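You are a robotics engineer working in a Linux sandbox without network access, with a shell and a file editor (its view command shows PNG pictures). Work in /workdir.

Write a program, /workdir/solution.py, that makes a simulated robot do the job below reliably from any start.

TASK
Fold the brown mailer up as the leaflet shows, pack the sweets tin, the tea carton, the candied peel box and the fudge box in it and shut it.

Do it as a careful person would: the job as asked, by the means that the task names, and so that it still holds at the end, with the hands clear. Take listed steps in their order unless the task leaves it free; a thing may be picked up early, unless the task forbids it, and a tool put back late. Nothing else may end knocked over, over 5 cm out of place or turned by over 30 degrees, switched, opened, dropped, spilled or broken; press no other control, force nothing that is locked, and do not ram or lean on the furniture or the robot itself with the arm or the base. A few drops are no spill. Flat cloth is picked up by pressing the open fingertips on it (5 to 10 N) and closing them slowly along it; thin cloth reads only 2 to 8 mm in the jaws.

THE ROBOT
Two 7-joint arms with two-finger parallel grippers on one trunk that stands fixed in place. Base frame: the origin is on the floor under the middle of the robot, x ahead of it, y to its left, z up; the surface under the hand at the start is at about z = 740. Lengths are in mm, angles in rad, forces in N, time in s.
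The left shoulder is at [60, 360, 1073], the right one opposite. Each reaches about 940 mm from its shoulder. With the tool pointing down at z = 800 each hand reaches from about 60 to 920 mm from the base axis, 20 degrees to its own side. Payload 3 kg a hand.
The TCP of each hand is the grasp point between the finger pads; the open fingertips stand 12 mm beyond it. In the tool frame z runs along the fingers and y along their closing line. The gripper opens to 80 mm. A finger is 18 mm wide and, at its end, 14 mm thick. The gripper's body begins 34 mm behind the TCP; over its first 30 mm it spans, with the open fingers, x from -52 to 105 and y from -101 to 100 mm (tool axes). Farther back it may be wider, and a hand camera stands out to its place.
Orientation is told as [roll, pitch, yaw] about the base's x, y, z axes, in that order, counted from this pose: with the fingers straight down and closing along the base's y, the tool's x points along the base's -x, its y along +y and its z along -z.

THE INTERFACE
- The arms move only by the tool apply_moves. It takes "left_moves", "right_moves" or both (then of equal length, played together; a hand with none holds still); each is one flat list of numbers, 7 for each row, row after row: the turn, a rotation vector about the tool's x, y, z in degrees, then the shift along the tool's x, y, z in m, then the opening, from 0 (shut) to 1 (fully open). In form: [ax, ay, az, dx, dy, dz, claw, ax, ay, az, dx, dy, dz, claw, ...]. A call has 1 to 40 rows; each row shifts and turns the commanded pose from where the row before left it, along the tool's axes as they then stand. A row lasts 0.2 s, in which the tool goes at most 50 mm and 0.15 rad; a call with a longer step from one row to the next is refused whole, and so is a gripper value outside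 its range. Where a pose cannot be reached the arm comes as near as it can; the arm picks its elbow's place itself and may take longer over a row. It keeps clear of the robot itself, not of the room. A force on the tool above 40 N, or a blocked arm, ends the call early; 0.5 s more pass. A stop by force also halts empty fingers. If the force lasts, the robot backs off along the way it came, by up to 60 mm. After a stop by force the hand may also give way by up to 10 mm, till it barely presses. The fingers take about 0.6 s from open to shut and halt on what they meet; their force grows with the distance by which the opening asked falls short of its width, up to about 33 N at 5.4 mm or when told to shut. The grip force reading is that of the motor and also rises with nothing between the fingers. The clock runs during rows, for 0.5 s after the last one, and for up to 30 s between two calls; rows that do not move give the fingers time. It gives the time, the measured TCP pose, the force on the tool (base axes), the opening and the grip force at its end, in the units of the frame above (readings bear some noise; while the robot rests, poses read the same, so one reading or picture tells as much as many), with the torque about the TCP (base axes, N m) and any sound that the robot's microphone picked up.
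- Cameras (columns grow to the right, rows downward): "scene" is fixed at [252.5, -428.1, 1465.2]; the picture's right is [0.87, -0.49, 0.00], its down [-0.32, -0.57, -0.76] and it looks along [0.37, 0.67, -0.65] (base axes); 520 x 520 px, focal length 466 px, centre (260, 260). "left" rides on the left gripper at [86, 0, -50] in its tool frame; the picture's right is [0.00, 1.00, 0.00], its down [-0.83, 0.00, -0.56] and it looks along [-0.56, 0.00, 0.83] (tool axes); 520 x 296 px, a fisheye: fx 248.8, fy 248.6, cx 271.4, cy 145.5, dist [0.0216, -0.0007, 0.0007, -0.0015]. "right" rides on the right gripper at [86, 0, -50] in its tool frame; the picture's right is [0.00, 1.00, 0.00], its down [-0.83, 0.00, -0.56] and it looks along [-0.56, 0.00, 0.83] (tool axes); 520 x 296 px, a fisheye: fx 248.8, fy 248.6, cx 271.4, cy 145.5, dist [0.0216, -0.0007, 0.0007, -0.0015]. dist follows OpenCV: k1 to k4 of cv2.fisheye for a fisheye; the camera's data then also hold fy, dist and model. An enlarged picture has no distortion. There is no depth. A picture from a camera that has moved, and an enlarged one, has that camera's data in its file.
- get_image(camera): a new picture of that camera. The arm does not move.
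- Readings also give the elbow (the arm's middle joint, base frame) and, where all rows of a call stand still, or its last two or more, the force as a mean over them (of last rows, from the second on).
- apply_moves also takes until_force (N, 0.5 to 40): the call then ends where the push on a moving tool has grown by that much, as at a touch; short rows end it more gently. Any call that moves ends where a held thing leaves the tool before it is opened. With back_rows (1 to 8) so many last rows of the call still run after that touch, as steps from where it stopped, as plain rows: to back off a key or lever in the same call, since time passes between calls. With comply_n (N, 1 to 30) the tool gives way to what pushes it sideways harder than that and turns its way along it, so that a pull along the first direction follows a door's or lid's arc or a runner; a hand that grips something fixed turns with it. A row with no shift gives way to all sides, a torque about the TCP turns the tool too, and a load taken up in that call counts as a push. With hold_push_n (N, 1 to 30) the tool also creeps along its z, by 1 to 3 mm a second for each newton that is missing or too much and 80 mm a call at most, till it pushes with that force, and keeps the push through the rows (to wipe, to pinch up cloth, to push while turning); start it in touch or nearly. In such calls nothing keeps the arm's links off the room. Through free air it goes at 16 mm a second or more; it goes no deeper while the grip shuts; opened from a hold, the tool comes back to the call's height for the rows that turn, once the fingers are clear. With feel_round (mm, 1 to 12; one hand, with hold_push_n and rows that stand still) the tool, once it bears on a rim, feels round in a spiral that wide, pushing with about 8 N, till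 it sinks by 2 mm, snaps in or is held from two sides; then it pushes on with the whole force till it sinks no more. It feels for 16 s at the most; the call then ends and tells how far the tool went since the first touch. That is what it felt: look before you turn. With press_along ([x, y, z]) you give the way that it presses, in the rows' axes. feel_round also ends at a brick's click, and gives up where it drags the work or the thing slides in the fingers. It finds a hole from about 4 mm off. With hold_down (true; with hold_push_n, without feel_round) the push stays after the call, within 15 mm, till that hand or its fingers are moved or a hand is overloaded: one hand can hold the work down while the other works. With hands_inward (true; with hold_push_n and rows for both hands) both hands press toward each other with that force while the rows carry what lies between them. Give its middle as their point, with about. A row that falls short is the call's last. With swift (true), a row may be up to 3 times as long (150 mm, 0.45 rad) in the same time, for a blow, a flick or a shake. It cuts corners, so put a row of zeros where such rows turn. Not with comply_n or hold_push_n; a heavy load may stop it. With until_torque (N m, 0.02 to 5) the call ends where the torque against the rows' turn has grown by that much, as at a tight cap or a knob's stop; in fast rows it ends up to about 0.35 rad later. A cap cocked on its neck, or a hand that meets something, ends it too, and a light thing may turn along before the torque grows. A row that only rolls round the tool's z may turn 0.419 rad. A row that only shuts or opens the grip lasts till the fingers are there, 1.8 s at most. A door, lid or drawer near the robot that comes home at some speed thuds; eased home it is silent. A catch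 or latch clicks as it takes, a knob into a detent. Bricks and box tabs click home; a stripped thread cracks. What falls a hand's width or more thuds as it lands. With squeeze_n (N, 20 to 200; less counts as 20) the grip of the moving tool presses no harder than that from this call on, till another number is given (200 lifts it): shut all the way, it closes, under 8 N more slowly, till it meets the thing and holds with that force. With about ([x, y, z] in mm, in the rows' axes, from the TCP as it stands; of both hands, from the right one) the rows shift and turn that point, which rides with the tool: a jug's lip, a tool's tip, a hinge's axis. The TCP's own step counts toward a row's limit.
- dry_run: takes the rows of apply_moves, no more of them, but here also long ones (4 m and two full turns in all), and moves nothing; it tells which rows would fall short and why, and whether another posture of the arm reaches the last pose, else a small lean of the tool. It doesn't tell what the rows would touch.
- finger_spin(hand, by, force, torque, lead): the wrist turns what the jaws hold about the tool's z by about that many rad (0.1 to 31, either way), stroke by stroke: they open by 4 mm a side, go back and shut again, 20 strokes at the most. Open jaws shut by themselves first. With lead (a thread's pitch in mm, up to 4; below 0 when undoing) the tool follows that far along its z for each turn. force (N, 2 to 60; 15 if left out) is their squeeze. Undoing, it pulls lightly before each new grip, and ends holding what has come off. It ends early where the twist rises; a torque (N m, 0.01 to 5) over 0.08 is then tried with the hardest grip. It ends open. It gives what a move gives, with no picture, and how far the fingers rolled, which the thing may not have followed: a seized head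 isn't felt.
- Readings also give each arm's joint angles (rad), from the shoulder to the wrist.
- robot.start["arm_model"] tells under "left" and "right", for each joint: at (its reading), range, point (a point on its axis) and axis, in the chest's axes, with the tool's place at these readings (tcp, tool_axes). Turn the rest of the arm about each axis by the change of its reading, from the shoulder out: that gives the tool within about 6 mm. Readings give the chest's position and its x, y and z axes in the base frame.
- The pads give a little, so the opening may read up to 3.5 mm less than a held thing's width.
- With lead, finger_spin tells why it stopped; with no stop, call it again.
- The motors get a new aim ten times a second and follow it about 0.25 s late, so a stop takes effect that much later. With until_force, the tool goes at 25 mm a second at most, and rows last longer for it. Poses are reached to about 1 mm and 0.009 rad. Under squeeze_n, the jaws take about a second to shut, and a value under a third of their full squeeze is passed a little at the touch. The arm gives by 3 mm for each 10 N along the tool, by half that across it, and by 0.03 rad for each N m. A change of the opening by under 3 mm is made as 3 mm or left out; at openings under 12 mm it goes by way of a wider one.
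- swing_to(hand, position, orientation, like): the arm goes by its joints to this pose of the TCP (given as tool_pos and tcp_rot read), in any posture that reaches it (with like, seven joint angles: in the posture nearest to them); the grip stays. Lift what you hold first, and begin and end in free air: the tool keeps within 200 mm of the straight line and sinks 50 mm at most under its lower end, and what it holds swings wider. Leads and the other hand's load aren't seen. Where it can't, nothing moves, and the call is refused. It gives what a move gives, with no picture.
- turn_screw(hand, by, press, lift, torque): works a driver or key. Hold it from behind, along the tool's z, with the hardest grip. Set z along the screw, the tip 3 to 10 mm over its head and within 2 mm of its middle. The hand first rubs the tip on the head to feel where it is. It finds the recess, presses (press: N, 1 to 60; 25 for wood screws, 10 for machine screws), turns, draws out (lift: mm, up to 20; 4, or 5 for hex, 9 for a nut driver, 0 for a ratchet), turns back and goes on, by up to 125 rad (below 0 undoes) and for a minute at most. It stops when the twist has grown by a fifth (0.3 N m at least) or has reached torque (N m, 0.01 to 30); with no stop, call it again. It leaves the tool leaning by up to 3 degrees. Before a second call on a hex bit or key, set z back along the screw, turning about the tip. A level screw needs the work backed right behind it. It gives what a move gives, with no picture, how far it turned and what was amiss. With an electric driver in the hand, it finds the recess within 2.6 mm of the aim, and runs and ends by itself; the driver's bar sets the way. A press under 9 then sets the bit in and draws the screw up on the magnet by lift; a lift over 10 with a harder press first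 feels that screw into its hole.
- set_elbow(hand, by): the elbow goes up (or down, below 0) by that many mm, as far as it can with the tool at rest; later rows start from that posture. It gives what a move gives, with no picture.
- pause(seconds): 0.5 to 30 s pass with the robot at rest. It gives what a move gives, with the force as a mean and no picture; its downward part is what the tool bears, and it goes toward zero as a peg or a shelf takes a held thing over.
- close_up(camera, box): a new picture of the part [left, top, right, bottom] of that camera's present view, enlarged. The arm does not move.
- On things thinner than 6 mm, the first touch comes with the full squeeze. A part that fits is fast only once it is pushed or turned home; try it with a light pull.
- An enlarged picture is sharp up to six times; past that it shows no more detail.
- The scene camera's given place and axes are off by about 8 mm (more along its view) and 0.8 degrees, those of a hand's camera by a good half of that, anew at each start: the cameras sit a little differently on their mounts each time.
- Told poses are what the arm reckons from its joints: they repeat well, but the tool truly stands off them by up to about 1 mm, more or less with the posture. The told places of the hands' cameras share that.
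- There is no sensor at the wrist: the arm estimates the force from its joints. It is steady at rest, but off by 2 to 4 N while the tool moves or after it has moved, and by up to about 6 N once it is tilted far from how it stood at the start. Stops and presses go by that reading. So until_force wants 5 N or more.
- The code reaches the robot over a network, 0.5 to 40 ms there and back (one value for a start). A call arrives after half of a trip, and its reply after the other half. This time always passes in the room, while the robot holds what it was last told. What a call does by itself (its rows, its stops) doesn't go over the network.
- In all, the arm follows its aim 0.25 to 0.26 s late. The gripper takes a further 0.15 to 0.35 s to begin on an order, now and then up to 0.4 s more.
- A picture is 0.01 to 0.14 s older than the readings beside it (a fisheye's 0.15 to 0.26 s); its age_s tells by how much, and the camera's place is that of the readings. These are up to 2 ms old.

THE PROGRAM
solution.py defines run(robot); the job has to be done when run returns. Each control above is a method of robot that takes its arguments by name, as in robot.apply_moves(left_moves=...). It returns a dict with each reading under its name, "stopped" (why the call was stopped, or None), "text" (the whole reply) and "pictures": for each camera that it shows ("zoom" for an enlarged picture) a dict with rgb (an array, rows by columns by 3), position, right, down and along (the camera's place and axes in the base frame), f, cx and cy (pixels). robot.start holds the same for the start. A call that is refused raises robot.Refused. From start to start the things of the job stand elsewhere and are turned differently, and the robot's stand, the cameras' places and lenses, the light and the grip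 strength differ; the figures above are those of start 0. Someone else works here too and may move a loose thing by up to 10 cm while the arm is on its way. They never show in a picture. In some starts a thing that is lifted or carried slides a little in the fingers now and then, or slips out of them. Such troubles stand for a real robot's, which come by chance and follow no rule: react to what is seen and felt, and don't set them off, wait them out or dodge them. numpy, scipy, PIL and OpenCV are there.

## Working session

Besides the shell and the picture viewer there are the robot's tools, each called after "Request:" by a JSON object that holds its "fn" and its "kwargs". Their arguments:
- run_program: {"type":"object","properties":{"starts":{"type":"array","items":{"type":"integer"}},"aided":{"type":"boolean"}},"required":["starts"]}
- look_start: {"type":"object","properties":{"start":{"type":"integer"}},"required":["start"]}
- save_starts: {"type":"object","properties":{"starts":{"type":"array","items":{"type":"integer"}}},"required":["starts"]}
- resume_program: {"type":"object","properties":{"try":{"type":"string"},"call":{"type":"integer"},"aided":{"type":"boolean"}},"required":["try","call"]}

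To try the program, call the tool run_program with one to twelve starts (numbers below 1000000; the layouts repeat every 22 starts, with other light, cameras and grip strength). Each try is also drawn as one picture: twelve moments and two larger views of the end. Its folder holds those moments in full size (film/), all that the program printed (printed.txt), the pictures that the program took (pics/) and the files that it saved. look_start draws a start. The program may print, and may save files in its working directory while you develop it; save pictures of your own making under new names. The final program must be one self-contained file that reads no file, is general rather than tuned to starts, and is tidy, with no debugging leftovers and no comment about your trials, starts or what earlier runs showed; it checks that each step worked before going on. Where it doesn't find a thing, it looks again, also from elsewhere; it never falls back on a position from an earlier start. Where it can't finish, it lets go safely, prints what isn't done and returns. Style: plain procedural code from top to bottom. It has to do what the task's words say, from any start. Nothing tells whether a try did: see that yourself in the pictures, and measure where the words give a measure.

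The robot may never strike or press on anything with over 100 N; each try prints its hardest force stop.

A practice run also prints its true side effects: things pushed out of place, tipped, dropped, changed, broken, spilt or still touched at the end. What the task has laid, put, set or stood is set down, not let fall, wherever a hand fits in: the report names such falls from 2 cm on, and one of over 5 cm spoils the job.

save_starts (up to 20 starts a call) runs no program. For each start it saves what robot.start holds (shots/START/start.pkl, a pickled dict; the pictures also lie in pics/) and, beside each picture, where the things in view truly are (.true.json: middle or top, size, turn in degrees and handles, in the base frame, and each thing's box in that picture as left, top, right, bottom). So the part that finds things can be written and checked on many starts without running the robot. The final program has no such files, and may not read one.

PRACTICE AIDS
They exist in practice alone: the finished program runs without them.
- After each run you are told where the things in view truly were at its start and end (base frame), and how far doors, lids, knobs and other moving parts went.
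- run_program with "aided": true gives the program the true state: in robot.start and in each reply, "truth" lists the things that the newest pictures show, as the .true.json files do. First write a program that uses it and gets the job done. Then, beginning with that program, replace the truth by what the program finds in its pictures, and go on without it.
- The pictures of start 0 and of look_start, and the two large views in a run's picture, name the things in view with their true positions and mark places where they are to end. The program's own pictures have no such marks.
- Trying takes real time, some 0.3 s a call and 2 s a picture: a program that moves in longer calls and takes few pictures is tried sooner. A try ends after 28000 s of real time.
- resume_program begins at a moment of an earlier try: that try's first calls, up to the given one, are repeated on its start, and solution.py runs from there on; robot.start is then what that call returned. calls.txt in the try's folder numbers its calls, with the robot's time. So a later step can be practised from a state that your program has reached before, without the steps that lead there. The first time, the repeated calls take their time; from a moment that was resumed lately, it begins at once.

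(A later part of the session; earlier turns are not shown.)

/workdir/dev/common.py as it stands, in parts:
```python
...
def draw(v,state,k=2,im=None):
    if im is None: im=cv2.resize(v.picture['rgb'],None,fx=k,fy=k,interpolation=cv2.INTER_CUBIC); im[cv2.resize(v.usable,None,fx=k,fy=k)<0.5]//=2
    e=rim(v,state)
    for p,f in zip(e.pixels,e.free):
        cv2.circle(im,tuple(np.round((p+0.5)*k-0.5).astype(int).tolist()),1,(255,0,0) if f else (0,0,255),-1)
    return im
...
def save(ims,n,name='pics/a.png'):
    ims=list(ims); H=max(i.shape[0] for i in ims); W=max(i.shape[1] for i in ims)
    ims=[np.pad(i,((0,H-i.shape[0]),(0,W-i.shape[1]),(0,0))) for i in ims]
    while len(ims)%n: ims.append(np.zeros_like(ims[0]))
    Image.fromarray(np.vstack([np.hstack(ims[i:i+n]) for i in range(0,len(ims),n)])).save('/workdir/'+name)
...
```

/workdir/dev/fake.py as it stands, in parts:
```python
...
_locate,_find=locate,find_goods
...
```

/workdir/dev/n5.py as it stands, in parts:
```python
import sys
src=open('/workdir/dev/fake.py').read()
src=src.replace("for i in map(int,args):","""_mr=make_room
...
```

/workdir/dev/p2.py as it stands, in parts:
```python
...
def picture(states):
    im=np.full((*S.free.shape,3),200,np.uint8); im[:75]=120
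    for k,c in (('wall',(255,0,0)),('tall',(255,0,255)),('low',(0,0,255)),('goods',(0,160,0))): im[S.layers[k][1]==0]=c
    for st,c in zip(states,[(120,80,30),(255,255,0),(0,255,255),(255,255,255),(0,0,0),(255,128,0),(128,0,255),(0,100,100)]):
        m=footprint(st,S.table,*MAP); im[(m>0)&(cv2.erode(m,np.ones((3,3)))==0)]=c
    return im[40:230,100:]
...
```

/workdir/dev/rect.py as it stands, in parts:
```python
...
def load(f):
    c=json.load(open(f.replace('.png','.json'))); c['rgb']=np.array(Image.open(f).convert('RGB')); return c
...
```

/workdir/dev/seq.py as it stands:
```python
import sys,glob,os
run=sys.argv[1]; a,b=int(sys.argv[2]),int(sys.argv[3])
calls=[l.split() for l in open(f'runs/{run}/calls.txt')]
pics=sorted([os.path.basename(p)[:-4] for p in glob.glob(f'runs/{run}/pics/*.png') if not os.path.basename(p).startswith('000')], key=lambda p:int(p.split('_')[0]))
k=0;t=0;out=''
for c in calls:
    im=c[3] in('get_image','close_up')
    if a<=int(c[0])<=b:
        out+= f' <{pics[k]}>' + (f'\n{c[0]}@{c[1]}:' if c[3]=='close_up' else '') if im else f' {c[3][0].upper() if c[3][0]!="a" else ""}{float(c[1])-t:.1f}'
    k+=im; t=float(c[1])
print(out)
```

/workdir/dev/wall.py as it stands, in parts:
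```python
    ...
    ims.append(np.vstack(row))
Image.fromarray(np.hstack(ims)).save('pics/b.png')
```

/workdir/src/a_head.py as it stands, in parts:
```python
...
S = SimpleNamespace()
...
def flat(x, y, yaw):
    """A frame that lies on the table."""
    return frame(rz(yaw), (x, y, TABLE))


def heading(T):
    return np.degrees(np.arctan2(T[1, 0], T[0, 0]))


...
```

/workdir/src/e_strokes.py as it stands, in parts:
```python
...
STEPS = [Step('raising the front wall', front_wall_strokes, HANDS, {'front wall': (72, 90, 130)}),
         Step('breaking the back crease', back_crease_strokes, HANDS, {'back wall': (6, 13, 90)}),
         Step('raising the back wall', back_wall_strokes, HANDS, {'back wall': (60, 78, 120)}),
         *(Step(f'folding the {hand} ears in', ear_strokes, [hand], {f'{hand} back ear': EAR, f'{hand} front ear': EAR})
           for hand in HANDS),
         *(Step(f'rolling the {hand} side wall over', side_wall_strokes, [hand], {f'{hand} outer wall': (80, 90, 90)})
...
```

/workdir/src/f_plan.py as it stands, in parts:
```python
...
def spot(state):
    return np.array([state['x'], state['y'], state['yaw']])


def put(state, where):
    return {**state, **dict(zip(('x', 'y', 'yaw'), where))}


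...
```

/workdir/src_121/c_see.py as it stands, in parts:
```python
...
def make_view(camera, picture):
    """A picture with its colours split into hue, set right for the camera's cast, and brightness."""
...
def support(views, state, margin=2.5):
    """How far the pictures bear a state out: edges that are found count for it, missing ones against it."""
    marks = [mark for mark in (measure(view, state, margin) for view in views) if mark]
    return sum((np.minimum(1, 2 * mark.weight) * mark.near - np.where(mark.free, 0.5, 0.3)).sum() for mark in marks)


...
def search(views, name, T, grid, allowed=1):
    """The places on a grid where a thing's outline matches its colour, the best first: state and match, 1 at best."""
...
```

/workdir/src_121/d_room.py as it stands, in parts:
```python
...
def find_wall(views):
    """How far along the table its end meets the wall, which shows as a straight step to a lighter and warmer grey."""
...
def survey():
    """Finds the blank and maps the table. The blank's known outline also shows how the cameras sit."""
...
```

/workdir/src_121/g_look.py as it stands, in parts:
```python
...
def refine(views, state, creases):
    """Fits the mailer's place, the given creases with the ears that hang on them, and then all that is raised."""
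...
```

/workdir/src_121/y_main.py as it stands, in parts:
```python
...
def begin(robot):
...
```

Request:
{"fn": "run_program", "kwargs": {"starts": [80,83,114,95]}}

```text
start 80: the program ran to its end; ended at 386 s after 223 calls; force stops 0; side effects: none; picture: runs/128_start80/film.png
truly, at the start (base frame, mm): brown mailer middle [468.0, 124.0, 741.0], turned -109.0 degrees; sweets tin middle [412.0, 448.0, 750.0], turned -130.0 degrees; brown mailer inside top [472.0, 122.0, 743.0], turned -109.0 degrees; tea carton middle [711.0, 418.0, 750.0], turned -86.0 degrees; candied peel box middle [599.0, 446.0, 749.0], turned 144.0 degrees; fudge box middle [690.0, 531.0, 750.0], turned 75.0 degrees; brown mailer lid middle [637.0, 65.0, 741.0], turned to -0.0 degrees (shut 90.0, open 0.0); brown mailer right lid wing middle [603.0, -35.0, 741.0], turned to 0.0 degrees (shut 90.0, open 0.0); brown mailer back wall middle [554.0, 94.0, 741.0], turned to -0.0 degrees (shut 90.0, open 0.0); brown mailer tuck flap middle [718.0, 37.0, 741.0], turned to -0.0 degrees (shut 90.0, open 0.0); brown mailer right back ear middle [514.0, -15.0, 741.0], turned to 0.0 degrees (shut 90.0, open 0.0); brown mailer left lid wing middle [673.0, 164.0, 741.0], turned to 0.0 degrees (shut 90.0, open 0.0); brown mailer left back ear middle [590.0, 204.0, 741.0], turned to 0.0 degrees (shut 90.0, open 0.0); napkin middle [672.0, -158.0, 757.0], its own corners [[685.0, -177.0, 740.0], [713.0, -254.0, 768.0], [567.0, -258.0, 741.0], [589.0, -81.0, 741.0]], 32% lying open; brown mailer right outer wall middle [427.0, 6.0, 741.0], turned to -0.0 degrees (shut 90.0, open 0.0); brown mailer right wall top middle [415.0, -27.0, 741.0], turned to 0.0 degrees (shut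 90.0, open 0.0)
truly, at the end (base frame, mm): brown mailer middle [519.0, 185.0, 742.0], turned -102.0 degrees; sweets tin middle [412.0, 448.0, 750.0], turned -130.0 degrees; brown mailer inside top [523.0, 184.0, 743.0], turned -102.0 degrees; tea carton middle [711.0, 418.0, 750.0], turned -86.0 degrees; candied peel box middle [599.0, 446.0, 749.0], turned 144.0 degrees; fudge box middle [690.0, 531.0, 750.0], turned 75.0 degrees; brown mailer left front ear middle [493.0, 286.0, 779.0], turned to 83.2 degrees (shut 90.0, open 0.0); brown mailer right front ear middle [422.0, 87.0, 768.0], turned to -9.6 degrees (shut 90.0, open 0.0); brown mailer left inner wall middle [559.0, 375.0, 742.0], turned to 0.0 degrees (shut 90.0, open 0.0); brown mailer right inner wall middle [479.0, -5.0, 742.0], turned to 0.1 degrees (shut 90.0, open 0.0); brown mailer left wall top middle [552.0, 342.0, 742.0], turned to -0.0 degrees (shut 90.0, open 0.0); brown mailer right wall top middle [486.0, 29.0, 741.0], turned to 0.1 degrees (shut 90.0, open 0.0); brown mailer left lid wing middle [684.0, 258.0, 825.0], turned to 0.6 degrees (shut 90.0, open 0.0); brown mailer left outer wall middle [545.0, 308.0, 742.0], turned to 0.3 degrees (shut 90.0, open 0.0); brown mailer right lid wing middle [641.0, 52.0, 825.0], turned to 0.0 degrees (shut 90.0, open 0.0); brown mailer right outer wall middle [493.0, 63.0, 742.0], turned to -0.2 degrees (shut 90.0, open 0.0)
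truly, parts that move: brown mailer lid turns from 90 (shut) to 0 (open) degrees: -0 at the start, -0.2 to 10.4 on the way, 0.6 at the end; brown mailer right lid wing turns from 90 (shut) to 0 (open) degrees: 0 at the start, 0 to 0 on the way, 0 at the end; brown mailer back wall turns from 90 (shut) to 0 (open) degrees: -0 at the start, -0 to 110.4 on the way, 43 at the end; brown mailer tuck flap turns from 90 (shut) to 0 (open) degrees: -0 at the start, -20.8 to 3 on the way, -9.4 at the end; brown mailer right back ear turns from 90 (shut) to 0 (open) degrees: 0 at the start, 0 to 0.1 on the way, 0 at the end; brown mailer left lid wing turns from 90 (shut) to 0 (open) degrees: 0 at the start, 0 to 0.7 on the way, 0.6 at the end; brown mailer left back ear turns from 90 (shut) to 0 (open) degrees: 0 at the start, -4.2 to 0.7 on the way, -1.4 at the end; brown mailer right outer wall turns from 90 (shut) to 0 (open) degrees: -0 at the start, -0.7 to 0.6 on the way, -0.2 at the end
While raising the back wall: the right hand fell short by 120 mm.
Stopped, as folding the left ears in did not work. Not done: folding the left ears in, folding the right ears in, rolling the left side wall over, rolling the right side wall over, packing the goods, folding the left wing, folding the right wing, folding the tuck, shutting the lid.

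start 83: the program ran to its end; ended at 1088 s after 703 calls; force stops 0; side effects: none; picture: runs/128_start83/film.png
truly, at the start (base frame, mm): brown mailer middle [440.0, 164.0, 741.0], turned -101.0 degrees; sweets tin middle [428.0, 457.0, 750.0], turned 76.0 degrees; brown mailer inside top [444.0, 163.0, 743.0], turned -101.0 degrees; tea carton middle [628.0, 463.0, 750.0], turned -138.0 degrees; candied peel box middle [612.0, 355.0, 749.0], turned 176.0 degrees; fudge box middle [756.0, 414.0, 750.0], turned -176.0 degrees; brown mailer right outer wall middle [416.0, 41.0, 741.0], turned to -0.0 degrees (shut 90.0, open 0.0); brown mailer right wall top middle [409.0, 7.0, 741.0], turned to 0.0 degrees (shut 90.0, open 0.0); brown mailer right inner wall middle [403.0, -27.0, 741.0], turned to 0.0 degrees (shut 90.0, open 0.0); brown mailer right front ear middle [330.0, 67.0, 741.0], turned to -0.0 degrees (shut 90.0, open 0.0); brown mailer right back ear middle [505.0, 33.0, 741.0], turned to 0.0 degrees (shut 90.0, open 0.0); brown mailer front wall middle [351.0, 181.0, 741.0], turned to 0.0 degrees (shut 90.0, open 0.0); brown mailer left front ear middle [375.0, 295.0, 741.0], turned to -0.0 degrees (shut 90.0, open 0.0); brown mailer back wall middle [529.0, 147.0, 741.0], turned to -0.0 degrees (shut 90.0, open 0.0); brown mailer left inner wall middle [477.0, 355.0, 741.0], turned to 0.0 degrees (shut 90.0, open 0.0); brown mailer left wall top middle [470.0, 321.0, 741.0], turned to 0.0 degrees (shut 90.0, open 0.0)
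truly, at the end (base frame, mm): brown mailer middle [473.0, 140.0, 741.0], turned -113.0 degrees; sweets tin middle [428.0, 457.0, 750.0], turned 76.0 degrees; brown mailer inside top [477.0, 138.0, 743.0], turned -113.0 degrees; tea carton middle [628.0, 463.0, 750.0], turned -138.0 degrees; candied peel box middle [641.0, 357.0, 749.0], turned -161.0 degrees; fudge box middle [756.0, 414.0, 750.0], turned -176.0 degrees; holder side middle [421.0, -185.0, 766.0], turned -90.0 degrees; holder side middle [467.0, -185.0, 766.0], turned -90.0 degrees; holder side middle [375.0, -185.0, 766.0], turned -90.0 degrees; brown mailer right lid wing middle [487.0, 19.0, 863.0], turned to 0.0 degrees (shut 90.0, open 0.0); brown mailer tuck flap middle [527.0, 116.0, 947.0], turned to 0.5 degrees (shut 90.0, open 0.0); brown mailer front wall middle [419.0, 163.0, 773.0], turned to 89.1 degrees (shut 90.0, open 0.0); brown mailer right wall top middle [438.0, 57.0, 805.0], turned to 80.7 degrees (shut 90.0, open 0.0); napkin holder middle [503.0, -420.0, 747.0], turned -90.0 degrees; napkin middle [672.0, -158.0, 757.0], its own corners [[685.0, -176.0, 740.0], [713.0, -253.0, 768.0], [567.0, -258.0, 741.0], [589.0, -81.0, 741.0]], 32% lying open; brown mailer right outer wall middle [436.0, 54.0, 773.0], turned to 89.6 degrees (shut 90.0, open 0.0)
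truly, parts that move: brown mailer right outer wall turns from 90 (shut) to 0 (open) degrees: -0 at the start, -0.7 to 90.4 on the way, 89.6 at the end; brown mailer right wall top turns from 90 (shut) to 0 (open) degrees: 0 at the start, -0.4 to 98.4 on the way, 80.7 at the end; brown mailer right inner wall turns from 90 (shut) to 0 (open) degrees: 0 at the start, -0.1 to 107.5 on the way, 98.5 at the end; brown mailer right front ear turns from 90 (shut) to 0 (open) degrees: -0 at the start, -34.1 to 142.3 on the way, 89.5 at the end; brown mailer right back ear turns from 90 (shut) to 0 (open) degrees: 0 at the start, -5.4 to 130.7 on the way, 89.5 at the end; brown mailer front wall turns from 90 (shut) to 0 (open) degrees: 0 at the start, 0 to 148.5 on the way, 89.1 at the end; brown mailer left front ear turns from 90 (shut) to 0 (open) degrees: -0 at the start, -34.1 to 142.2 on the way, 89.5 at the end; brown mailer back wall turns from 90 (shut) to 0 (open) degrees: -0 at the start, -0 to 138.2 on the way, 88.9 at the end
Stopped, as not all of the goods are packed. Not done: packing the goods, folding the left wing, folding the right wing, folding the tuck, shutting the lid.

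start 114: the program ran to its end; ended at 683 s after 405 calls; force stops 0; side effects: none; picture: runs/128_start114/film.png
truly, at the start (base frame, mm): brown mailer middle [512.0, 138.0, 741.0], turned -94.0 degrees; sweets tin middle [727.0, 327.0, 750.0], turned 27.0 degrees; brown mailer inside top [516.0, 138.0, 743.0], turned -94.0 degrees; tea carton middle [656.0, 502.0, 750.0], turned -172.0 degrees; candied peel box middle [506.0, 443.0, 749.0], turned -76.0 degrees; fudge box middle [786.0, 435.0, 750.0], turned 158.0 degrees; brown mailer right outer wall middle [504.0, 13.0, 741.0], turned to -0.0 degrees (shut 90.0, open 0.0); brown mailer right wall top middle [502.0, -21.0, 741.0], turned to 0.0 degrees (shut 90.0, open 0.0); brown mailer right back ear middle [594.0, 16.0, 741.0], turned to 0.0 degrees (shut 90.0, open 0.0); brown mailer right inner wall middle [500.0, -56.0, 741.0], turned to 0.0 degrees (shut 90.0, open 0.0); brown mailer right front ear middle [416.0, 28.0, 741.0], turned to -0.0 degrees (shut 90.0, open 0.0); brown mailer back wall middle [603.0, 132.0, 741.0], turned to -0.0 degrees (shut 90.0, open 0.0); brown mailer front wall middle [422.0, 144.0, 741.0], turned to -0.0 degrees (shut 90.0, open 0.0); brown mailer right lid wing middle [685.0, 22.0, 741.0], turned to 0.0 degrees (shut 90.0, open 0.0); holder side middle [521.0, -185.0, 766.0], turned -90.0 degrees; holder side middle [475.0, -185.0, 766.0], turned -90.0 degrees
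truly, at the end (base frame, mm): brown mailer middle [537.0, 140.0, 741.0], turned -108.0 degrees; brown mailer right wall top middle [509.0, 54.0, 805.0], turned to 80.4 degrees (shut 90.0, open 0.0); brown mailer left wall top middle [565.0, 226.0, 805.0], turned to 78.8 degrees (shut 90.0, open 0.0); brown mailer right outer wall middle [508.0, 51.0, 773.0], turned to 89.6 degrees (shut 90.0, open 0.0); brown mailer left outer wall middle [566.0, 229.0, 773.0], turned to 89.7 degrees (shut 90.0, open 0.0); brown mailer right lid wing middle [512.0, 64.0, 779.0], turned to 95.6 degrees (shut 90.0, open 0.0); brown mailer right inner wall middle [510.0, 58.0, 775.0], turned to 98.9 degrees (shut 90.0, open 0.0); brown mailer left lid wing middle [562.0, 216.0, 779.0], turned to 94.1 degrees (shut 90.0, open 0.0); brown mailer left inner wall middle [563.0, 222.0, 775.0], turned to 100.5 degrees (shut 90.0, open 0.0); holder side middle [475.0, -185.0, 766.0], turned -90.0 degrees; holder side middle [521.0, -185.0, 766.0], turned -90.0 degrees; holder side middle [567.0, -185.0, 766.0], turned -90.0 degrees; brown mailer lid middle [537.0, 140.0, 803.0], turned to 90.5 degrees (shut 90.0, open 0.0); brown mailer tuck flap middle [483.0, 158.0, 773.0], turned to 89.1 degrees (shut 90.0, open 0.0); brown mailer front wall middle [480.0, 159.0, 773.0], turned to 89.2 degrees (shut 90.0, open 0.0); brown mailer back wall middle [592.0, 122.0, 773.0], turned to 91.2 degrees (shut 90.0, open 0.0)
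truly, parts that move: brown mailer right outer wall turns from 90 (shut) to 0 (open) degrees: -0 at the start, -0.5 to 90.4 on the way, 89.6 at the end; brown mailer right wall top turns from 90 (shut) to 0 (open) degrees: 0 at the start, -0.3 to 98.2 on the way, 80.4 at the end; brown mailer right back ear turns from 90 (shut) to 0 (open) degrees: 0 at the start, -5.4 to 130.3 on the way, 89.5 at the end; brown mailer right inner wall turns from 90 (shut) to 0 (open) degrees: 0 at the start, -0.1 to 106.4 on the way, 98.9 at the end; brown mailer right front ear turns from 90 (shut) to 0 (open) degrees: -0 at the start, -33.4 to 142.6 on the way, 89.5 at the end; brown mailer back wall turns from 90 (shut) to 0 (open) degrees: -0 at the start, -0 to 138.2 on the way, 91.2 at the end; brown mailer front wall turns from 90 (shut) to 0 (open) degrees: -0 at the start, -0 to 148.3 on the way, 89.2 at the end; brown mailer right lid wing turns from 90 (shut) to 0 (open) degrees: 0 at the start, 0 to 166.3 on the way, 95.6 at the end
The mailer is folded, packed and shut.

start 95: the program ran to its end; ended at 1093 s after 558 calls; force stops 0; side effects: none; picture: runs/128_start95/film.png
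truly, at the start (base frame, mm): brown mailer middle [670.0, 107.0, 741.0], turned 20.0 degrees; sweets tin middle [488.0, 434.0, 750.0], turned 136.0 degrees; brown mailer inside top [668.0, 111.0, 743.0], turned 20.0 degrees; tea carton middle [794.0, 498.0, 750.0], turned 18.0 degrees; candied peel box middle [626.0, 460.0, 749.0], turned -33.0 degrees; fudge box middle [758.0, 399.0, 750.0], turned -88.0 degrees; brown mailer left inner wall middle [488.0, 39.0, 741.0], turned to 0.0 degrees (shut 90.0, open 0.0); brown mailer left wall top middle [520.0, 51.0, 741.0], turned to 0.0 degrees (shut 90.0, open 0.0); brown mailer left outer wall middle [552.0, 63.0, 741.0], turned to -0.0 degrees (shut 90.0, open 0.0); brown mailer left back ear middle [530.0, 150.0, 741.0], turned to 0.0 degrees (shut 90.0, open 0.0); brown mailer left front ear middle [592.0, -17.0, 741.0], turned to -0.0 degrees (shut 90.0, open 0.0); brown mailer tuck flap middle [578.0, 355.0, 741.0], turned to -0.0 degrees (shut 90.0, open 0.0); brown mailer left lid wing middle [508.0, 239.0, 741.0], turned to 0.0 degrees (shut 90.0, open 0.0); brown mailer back wall middle [638.0, 192.0, 741.0], turned to -0.0 degrees (shut 90.0, open 0.0); brown mailer front wall middle [701.0, 22.0, 741.0], turned to 0.0 degrees (shut 90.0, open 0.0); holder side middle [475.0, -235.0, 766.0], turned -90.0 degrees
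truly, at the end (base frame, mm): brown mailer middle [501.0, -43.0, 741.0], turned -92.0 degrees; holder side middle [475.0, -235.0, 766.0], turned -90.0 degrees; brown mailer right wall top middle [497.0, -134.0, 805.0], turned to 80.4 degrees (shut 90.0, open 0.0); brown mailer left wall top middle [505.0, 47.0, 805.0], turned to 78.9 degrees (shut 90.0, open 0.0); holder side middle [521.0, -235.0, 766.0], turned -90.0 degrees; holder side middle [567.0, -235.0, 766.0], turned -90.0 degrees; brown mailer right outer wall middle [497.0, -137.0, 773.0], turned to 89.6 degrees (shut 90.0, open 0.0); brown mailer right lid wing middle [498.0, -123.0, 780.0], turned to 96.9 degrees (shut 90.0, open 0.0); brown mailer right inner wall middle [497.0, -130.0, 775.0], turned to 98.8 degrees (shut 90.0, open 0.0); brown mailer left outer wall middle [505.0, 50.0, 773.0], turned to 89.7 degrees (shut 90.0, open 0.0); brown mailer left inner wall middle [505.0, 43.0, 775.0], turned to 100.3 degrees (shut 90.0, open 0.0); brown mailer lid middle [501.0, -43.0, 803.0], turned to 89.9 degrees (shut 90.0, open 0.0); brown mailer front wall middle [442.0, -41.0, 773.0], turned to 89.2 degrees (shut 90.0, open 0.0); brown mailer back wall middle [559.0, -46.0, 773.0], turned to 91.2 degrees (shut 90.0, open 0.0); napkin holder middle [603.0, -470.0, 747.0], turned -90.0 degrees; napkin middle [772.0, -208.0, 757.0], its own corners [[785.0, -227.0, 740.0], [813.0, -304.0, 768.0], [667.0, -308.0, 741.0], [689.0, -131.0, 741.0]], 32% lying open
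truly, parts that move: brown mailer left inner wall turns from 90 (shut) to 0 (open) degrees: 0 at the start, 0 to 109.8 on the way, 100.3 at the end; brown mailer left wall top turns from 90 (shut) to 0 (open) degrees: 0 at the start, -0.7 to 92.3 on the way, 78.9 at the end; brown mailer left outer wall turns from 90 (shut) to 0 (open) degrees: -0 at the start, -0.1 to 90.4 on the way, 89.7 at the end; brown mailer left back ear turns from 90 (shut) to 0 (open) degrees: 0 at the start, -6.2 to 129.6 on the way, 89.5 at the end; brown mailer left front ear turns from 90 (shut) to 0 (open) degrees: -0 at the start, -30.8 to 142.1 on the way, 89.5 at the end; brown mailer tuck flap turns from 90 (shut) to 0 (open) degrees: -0 at the start, -1.3 to 89.8 on the way, 89.7 at the end; brown mailer left lid wing turns from 90 (shut) to 0 (open) degrees: 0 at the start, 0 to 166.7 on the way, 97 at the end; brown mailer back wall turns from 90 (shut) to 0 (open) degrees: -0 at the start, -0 to 138.7 on the way, 91.2 at the end
While packing the sweets tin: the fingers have missed it.
While packing the candied peel box: a finger has met something.
While packing the candied peel box: a finger has met something.
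While packing the sweets tin: it does not lie as it did.
While packing the tea carton: it does not lie as it did.
The mailer is folded, packed and shut.
```

```bash
cd /workdir; sed -n 104,250p src/h_pack.py; python3 dev/seq.py 128_start83 225 420 | cut -c1-330; python3 dev/seq.py 128_start80 60 135 | cut -c1-330
```

```text
    poses = [lookout(other), *parked]
    costs = [hindrance(pose) + brushing(spot(S.mailer), [pose]) + 3 * (i > 0) for i, pose in enumerate(poses)]
    for i in np.argsort(costs):
        if look_from(other, poses[i]):
            return


def sight(hand, name, path):
    """Looks at one of the goods from where a path begins. Gives it as it lies now, if that is near where it was."""
    before = S.goods[name]
    make_way(hand, path)
    stage(hand, path)
    wait(0.5)
    if not find_goods([take(hand)], name, 130, 0.4):
        del S.goods[name]
        raise Trouble('it is not where it was')
    item = S.goods[name]
    item['yaw'] = before['yaw'] + wrap(item['yaw'] - before['yaw'], 180)
    if np.linalg.norm((spot(item) - spot(before)) / (20, 20, 12)) > 1:
        raise Trouble('it does not lie as it did')
    return item


def pick_up(hand, down, size):
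    if move({hand: [down[0], backed(down[1], 25)]}, 25, touch=9) or move({hand: down[1:]}, 5, 0.05, 9):
        raise Trouble('a finger has met something')
    if abs(grip(hand) + 1.5 - size) > 4:
        raise Trouble('the fingers have missed it')
    S.holding, S.source = hand, opened(shifted(down[1], z=36), 0)


def set_down(hand, path):
    """Lowers what the hand holds along a path until it rests, lets go and rises."""
    move({hand: path}, 2, touch=6)
    grip(hand, min(80, S.reply[f'{hand}_opening'] + 6.5))
    S.holding = None
    move({hand: [backed(here(hand), 85)]}, 25)


def draw_nearer(name, hand, yaw, lean, target):
    """Draws one of the goods over the table with a light press on its top."""
    item = sight(hand, name, drawing_path(S.goods[name], yaw, lean, target))
    hover, near, start, end, clear = drawing_path(item, yaw, lean, target)
    if move({hand: [hover, backed(near, 22)]}, 25, touch=9) or move({hand: [near]}, 4, touch=9):
        raise Trouble('a finger has met something')
    move({hand: [start]}, 0.7)
    S.goods[name] = target
    move({hand: [end]}, 10)
    move({hand: [clear]}, 25)


def held_offset(hand, name, view):
    """How far along its length what the hand holds sits off the middle of the fingers."""
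    level = measured(hand) @ np.linalg.inv(tips(0, 0, 10, 0, 16).T)
    state = dict(name=name, x=level[0, 3], y=level[1, 3], z=level[2, 3] - TABLE, yaw=heading(level) + 90)
    found, share = fit([view], state, dict(x=10, y=10, z=2), (25, 14, 8, 4, 2))
    return (place(found)[:3, 3] - level[:3, 3]) @ level[:3, 1] if share > 0.4 else 0


def put_in(name, hand, yaw, way):
    """Takes one of the goods to the box and sets it down in the half that is less full."""
    width = GOODS[name][0][1]
    side = min(S.piles, key=S.piles.get)
    down = [grasp(S.goods[name], yaw, z, width + 22) for z in (90, 0)]
    item = sight(hand, name, down + way + [over_slot(side, 85, width)])
    pick_up(hand, [grasp(item, yaw, z, width + 22) for z in (90, 0)], width)
    move({hand: [grasp(item, yaw, 36), *(opened(pose, 0) for pose in way[1:])]}, 35)
    entry = way[-1].T[:3, 3] * (1, 1, 0)
    for _ in range(3):
        wait(0.5)
        views, known = [take(camera) for camera in HANDS], S.mailer
        if locate(views, [known]) < 0.35:
            S.mailer = known
        offset = held_offset(hand, name, views[HANDS.index(hand)])
        if abs(S.reply[f'{hand}_opening'] + 1.5 - width) > 4 or abs(offset) > 22:
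            raise Trouble('it has slipped in the fingers')
        high, near, low = (shifted(over_slot(side, z), y=-offset) for z in (85, S.piles[side] + 13, S.piles[side] + 1))
        outside = tips(*entry[:2] * 0.8, 92, 0, 16)
        move({hand: [outside, high]}, 35)
        if not move({hand: [near]}, 5, touch=7) or here(hand).T[2, 3] < 66:
            set_down(hand, [low])
            S.piles[side] += 20
            S.packed.append(name)
            del S.goods[name]
            return move({hand: [opened(outside, S.gap[hand])]}, 35)
        move({hand: [high, outside, opened(way[-1], 0)]}, 30)
    raise Trouble('it does not go into the box')


def in_box(name, views):
    """Tells whether the pictures show the colour of one of the goods inside the box."""
    inside = table_grid(place(), (-64, 65), (-36, 45), 4, 30)
    return max(from_above([view], [likeness(view, name) > 0.6], inside)[0].mean() for view in views) > 0.06


def look_for(name):
    """Looks for one of the goods on the table, from more places until it is found, and at last in the box."""
    views = look_at_mailer()
    locate(views, [S.mailer])
    for x, y in ((-330, 0), (330, 0), (-330, 230), (330, 230), (0, -150)):
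        hand = 'right' if x > 0 else 'left'
        look_from(hand, tips(x, y - 130, 300, 0, -15, gap=80))
        wait(0.5)
        views.append(take(hand))
        if find_goods(views, name):
            return
    if in_box(name, views[:3]):
        S.piles[min(S.piles, key=S.piles.get)] += 20
        S.packed.append(name)


def pack_one(left):
    """Packs the one of these goods that is easiest to take, or first brings one nearer."""
    plans = {name: without(name, carrying) for name in left}
    action = put_in
    if min(plan[0] for plan in plans.values()) > 4:
        nearer = {name: without(name, drawing) for name in left}
        if min(plan[0] for plan in nearer.values()) + 1 < min(plan[0] for plan in plans.values()):
            plans, action = nearer, draw_nearer
    name = min(left, key=lambda name: plans[name][0])
    try:
        action(name, *plans[name][1:])
    except Trouble as trouble:
        print(f'While packing the {name}: {trouble}.')
        S.mishaps.append((name, plans[name][1]))
        if S.holding:
            S.goods.pop(name, None)
        if isinstance(trouble, Slip):
            S.holding = None
        back_off()


def pack():
    for _ in range(20):
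        left = [name for name in GOODS if name not in S.packed]
        lost = [name for name in left if name not in S.goods]
        if not left:
            return inspect([S.mailer])
        if lost:
            look_for(lost[0])
        else:
            pack_one(left)
    raise Trouble('not all of the goods are packed')
 0.9 2.2 2.5 2.3 1.3 2.2 1.9 4.1 2.7 2.4 1.7 S4.1 1.8 S1.3 1.5 P1.0 <280_left> <281_right> <282_zoom>
243@427.6: S1.9 S0.9 P1.0 <286_left> <287_right> <288_zoom>
249@431.4: S3.5 P1.0 <291_left> S4.2 P1.0 <295_right> S2.8 1.1 P1.0 <299_left> S2.6 P1.0 <302_right> 1.8 S3.4 P1.0 <306_left> S4.3 S3.3 P1.0 <311_left> <312_right> <313_zoom>
272@464.5: S3.4 P1.0 <316_left> S4.0 P1.1 <319_right> S2.8 1.1 P1.0 <323_left> S2.7 P1.0 <326_right> 1.8 S3.4 P1.0 <331_left> S4.4 S3.2 P1.0 <335_left> <336_right> <337_zoom>
295@497.5: S3.4 P1.0 <340_left> S4.1 P1.0 <343_right> S2.9 1.1 P1.0 <347_left> S2.7 P1.0 <351_right> 1.8 S3.4 P1.0 <355_left> S4.3 S3.2 P1.0 <359_left> <360_right> <361_zoom>
318@530.5: S3.4 P1.0 <364_left> S4.1 P1.0 <367_right> S2.8 1.1 P1.0 <372_left> S2.8 P1.0 <375_right> 1.8 S3.4 P1.0 <379_left> S4.3 S3.3 P1.0 <383_left> <384_right> <385_zoom>
341@563.5: S3.4 P1.1 <388_left> S4.0 P1.0 <392_right> S2.8 1.2 P1.0 <396_left> S2.8 P1.0 <399_right> 1.8 S3.4 P1.0 <403_left> S4.3 S3.3 P1.0 <407_left> <408_right> <409_zoom>
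364@596.6: S3.4 P1.0 <412_left> S4.2 P1.0 <416_right> S2.9 1.1 P1.0 <420_left> S2.8 P1.0 <423_right> 1.8 S3.4 P1.0 <427_left> S4.3 S3.3 P1.0 <431_left> <432_right> <433_zoom>
387@629.8: S3.4 P1.0 <436_left> S4.1 P1.0 <440_right> S2.9 1.1 P1.0 <444_left> S2.8 P1.0 <447_right> 1.8 S3.4 P1.0 <451_left> S4.4 S3.3 P1.0 <455_left> <456_right> <457_zoom>
410@663.1: S3.4 P1.0 <460_left> S4.1 P1.0 <464_right> S2.8 1.2 P1.1 <468_left>
 <075_right> <076_zoom>
61@96.8: S8.0 P1.0 <080_left> <081_right> 1.3 1.3 S1.8 1.5 1.1 1.6 2.9 P3.6 2.7 1.9 1.2 S2.2 1.3 S2.7 P1.1 <100_left> <101_right> <102_zoom>
83@134.2: S8.3 S1.6 1.3 P1.1 <108_left> <109_right> 1.3 1.5 2.0 1.9 S1.7 S1.5 1.8 P1.0 <119_left> <120_right> <122_zoom>
100@159.4: S3.1 P1.1 <125_left> <126_right> 1.2 1.4 S3.8 1.9 1.5 6.4 2.7 1.3 1.4 1.6 S1.5 S3.8 1.6 P1.0 <144_left> <145_right> <146_zoom>
121@194.9: S25.9 S3.0 1.3 P1.1 <152_left> <153_right> 1.4 1.3 3.1 2.0 S1.3 1.6 S2.4 1.7
```

View /workdir/runs/128_start83/film.png

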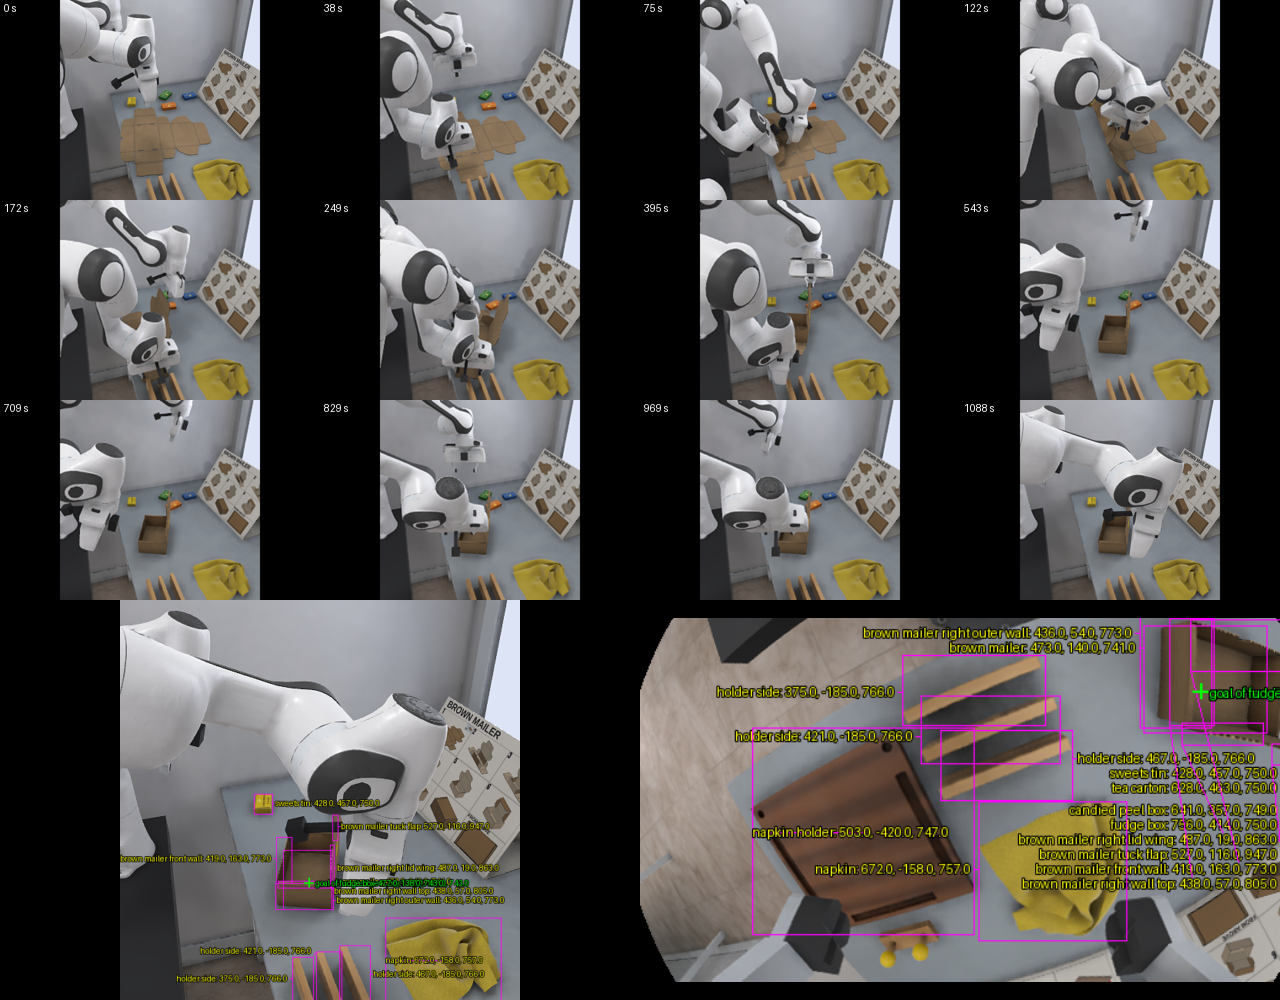

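View /workdir/runs/128_start80/film.png

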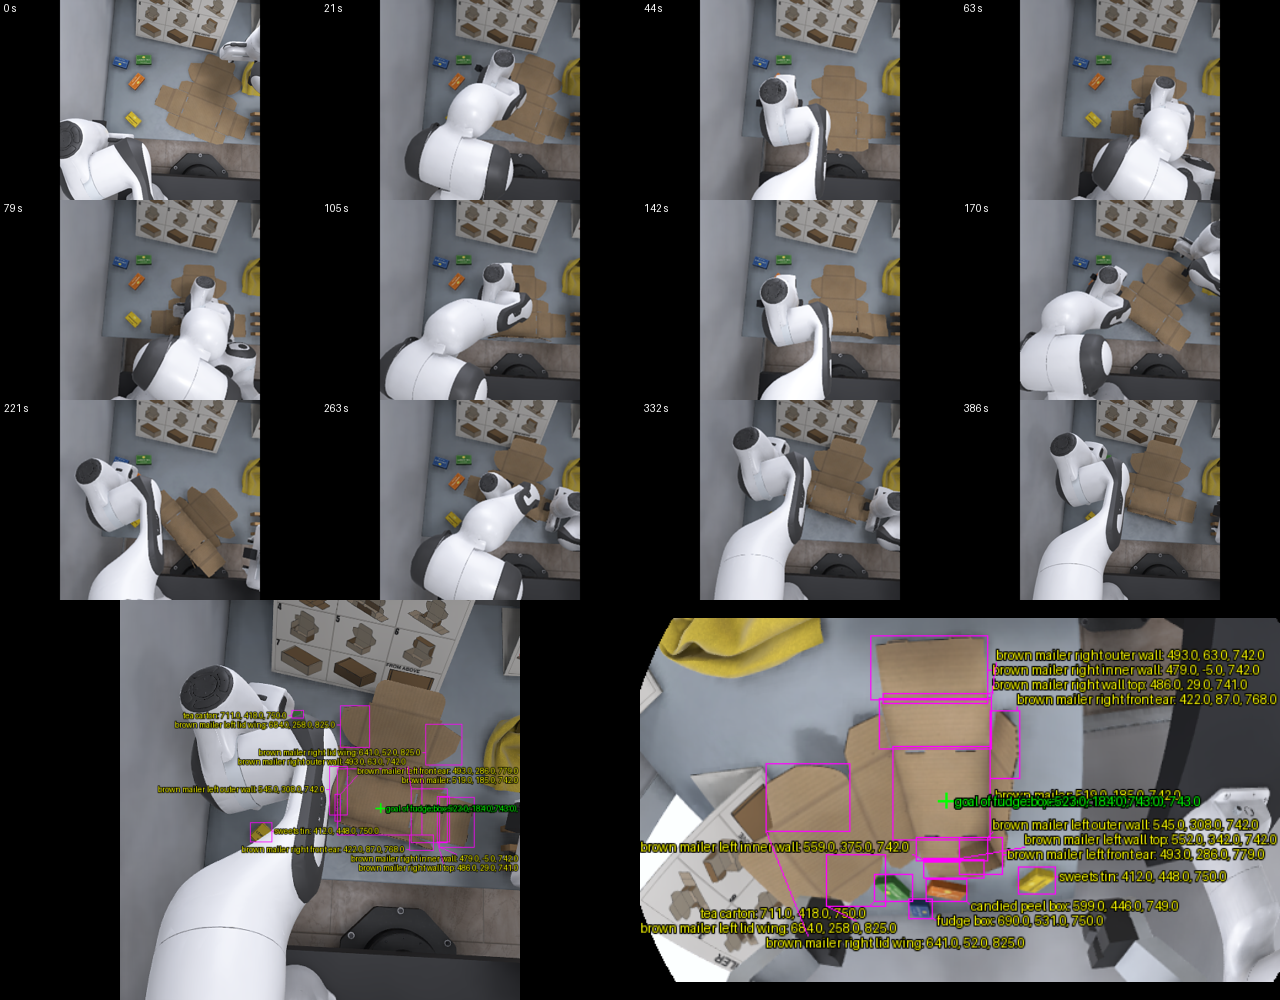

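Request:
{"fn": "save_starts", "kwargs": {"starts": [83,80]}}

```text
shots/83: start.pkl, pics/000_scene.true.json, pics/000_right.true.json, pics/000_left.true.json
shots/80: start.pkl, pics/000_scene.true.json, pics/000_right.true.json, pics/000_left.true.json
```

```bash
cd /workdir; cat > /tmp/rep.py <<'E'
import sys
start=sys.argv[1]; sys.argv=sys.argv[:1]
exec(open('/workdir/dev/fake.py').read())
R=f'/workdir/runs/128_start{start}/pics/'
def pic(n):
    j=json.load(open(R+n+'.json')); j={k:(np.array(v) if isinstance(v,list) else v) for k,v in j.items()}; j['rgb']=np.array(Image.open(R+n+'.png').convert('RGB')); return j
names=sorted([os.path.basename(p)[:-4] for p in glob.glob(R+'*.png') if not os.path.basename(p).startswith('000')],key=lambda p:int(p.split('_')[0]))
class Rep(Fake):
    def get_image(s,camera): return dict(pictures={camera:pic(names.pop(0))})
    def close_up(s,camera,box): return dict(pictures={'zoom':pic(names.pop(0))})
begin(Rep(pickle.load(open(f'/workdir/shots/{start}/start.pkl','rb')))); V=survey()
print(spot(S.mailer),{k:spot(v) for k,v in S.goods.items()},'table',S.table[:2,3],heading(S.table),'wall',find_wall(V),S.cast)
def view(n):
    keep=arm_now
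    globals()['arm_now']=lambda h:(np.full((1,3),1e4)*(1,1,-1),np.ones(1))
    v=make_view(n.split('_')[1].replace('zoom','scene'),pic(n)); globals()['arm_now']=keep; return v
if start=='83':
    im=np.full(S.free.shape+(3,),255,np.uint8); im[S.free==0]=(200,200,200)
    for n,c in (('wall',(90,90,90)),('tall',(200,0,0)),('low',(0,150,0)),('goods',(0,0,255))): im[S.layers[n][1]==0]=c
    save([cv2.resize(im,None,fx=1.3,fy=1.3,interpolation=cv2.INTER_NEAREST)]+[pic(n)['rgb'] for n in ('291_left','299_left','306_left')]+[V[3].picture['rgb'],V[5].picture['rgb']],3)
else:
    W=[view(n) for n in ('144_left','145_right','146_zoom')]
    S.mailer={**S.mailer,'front wall':86,'left front ear':-17,'right front ear':-17,'back wall':17}
    W0=[view(n) for n in ('119_left','120_right','122_zoom')]
    S.mailer=put(S.mailer,search(W0,'mailer',flat(0,0,0),((200,800),(-200,400),6))[0][0] and spot(search(W0,'mailer',flat(0,0,0),((200,800),(-200,400),6))[0][0]))
    print('before',_locate(W0,[S.mailer]),spot(S.mailer)); m=S.mailer
    for a in (78,17,45):
        f=refine(W,{**m,'back wall':a},STEPS[2].creases); print(a,spot(f[0]),f[0]['back wall'],f[1],support(W,f[0]))
    save([draw(v,f[0],1) for v in W],3,'pics/b.png')
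E
(timeout 60 python3 /tmp/rep.py 80 2>&1 | tail -8) & timeout 60 python3 /tmp/rep.py 83 2>&1 | tail -8; wait; grep -n "def likeness" -A14 src/c_see.py; grep -n "^GOODS" -A4 src/a_head.py
```

```text
[ 440.39  164.   -101.12] {'sweets tin': array([430.4 , 456.84,  75.25]), 'tea carton': array([629.45, 461.29,  41.44]), 'candied peel box': array([613.3 , 353.96, 175.92]), 'fudge box': array([755.96, 410.76, 183.1 ])} table [322.5   0. ] 0.0 wall 604 {'scene': array([0.04, 0.03]), 'right': array([0.  , 0.01]), 'left': array([-0.02,  0.  ])}
[ 465.79  123.99 -109.1 ] {'sweets tin': array([410.98, 447.77,  49.97]), 'tea carton': array([709.47, 418.67,  94.15]), 'candied peel box': array([596.75, 445.82, 143.91]), 'fudge box': array([689.59, 530.85,  75.34])} table [319.5   0. ] 0.0 wall 600 {'scene': array([0.02, 0.04]), 'right': array([0.  , 0.03]), 'left': array([0.01, 0.04])}
before 0.6768060836501901 [ 446.62  199.77 -121.55]
78 [ 445.3   199.25 -116.23] 78.03405899792591 0.023414634146341463 -447.97184589948745
17 [ 457.05  216.36 -116.59] 87.72528104100255 0.029516994633273702 -467.52867424173905
45 [ 436.96  182.75 -116.22] 76.85173769808576 0.05140640155189137 -408.6736624890232
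42:def likeness(view, name):
43-    """How much each pixel has the colour of the card or of one of the goods, from 0 to 1."""
44-    if name not in view.likeness:
45-        line = (GOODS[name][1] if name in GOODS else CARD_HUE) - TABLE_HUE
46-        size = np.linalg.norm(line)
47-        along = (view.hue - TABLE_HUE) @ line / size ** 2
48-        across = np.abs((view.hue - TABLE_HUE) @ (line[1], -line[0])) / size ** 2
49-        if name in GOODS:
50-            like = np.clip(along / 0.6, 0, 1) * np.clip(3 - 8 * across / (np.abs(along) + 0.2), 0, 1)
51-        else:
52-            like = np.clip(np.minimum(along, 6 - 2.5 * along), 0, 1) * np.clip(3 - 6 * across, 0, 1)
53-        view.likeness[name] = like.astype(np.float32)
54-    return view.likeness[name]
55-
56-
27:GOODS = {
28-    'sweets tin': ((70, 46, 20), (0.12, -1.1)),
29-    'tea carton': ((76, 46, 20), (-0.40, -0.55)),
30-    'candied peel box': ((76, 44, 19), (0.42, -0.50)),
31-    'fudge box': ((72, 44, 20), (-0.27, 0.30)),
```

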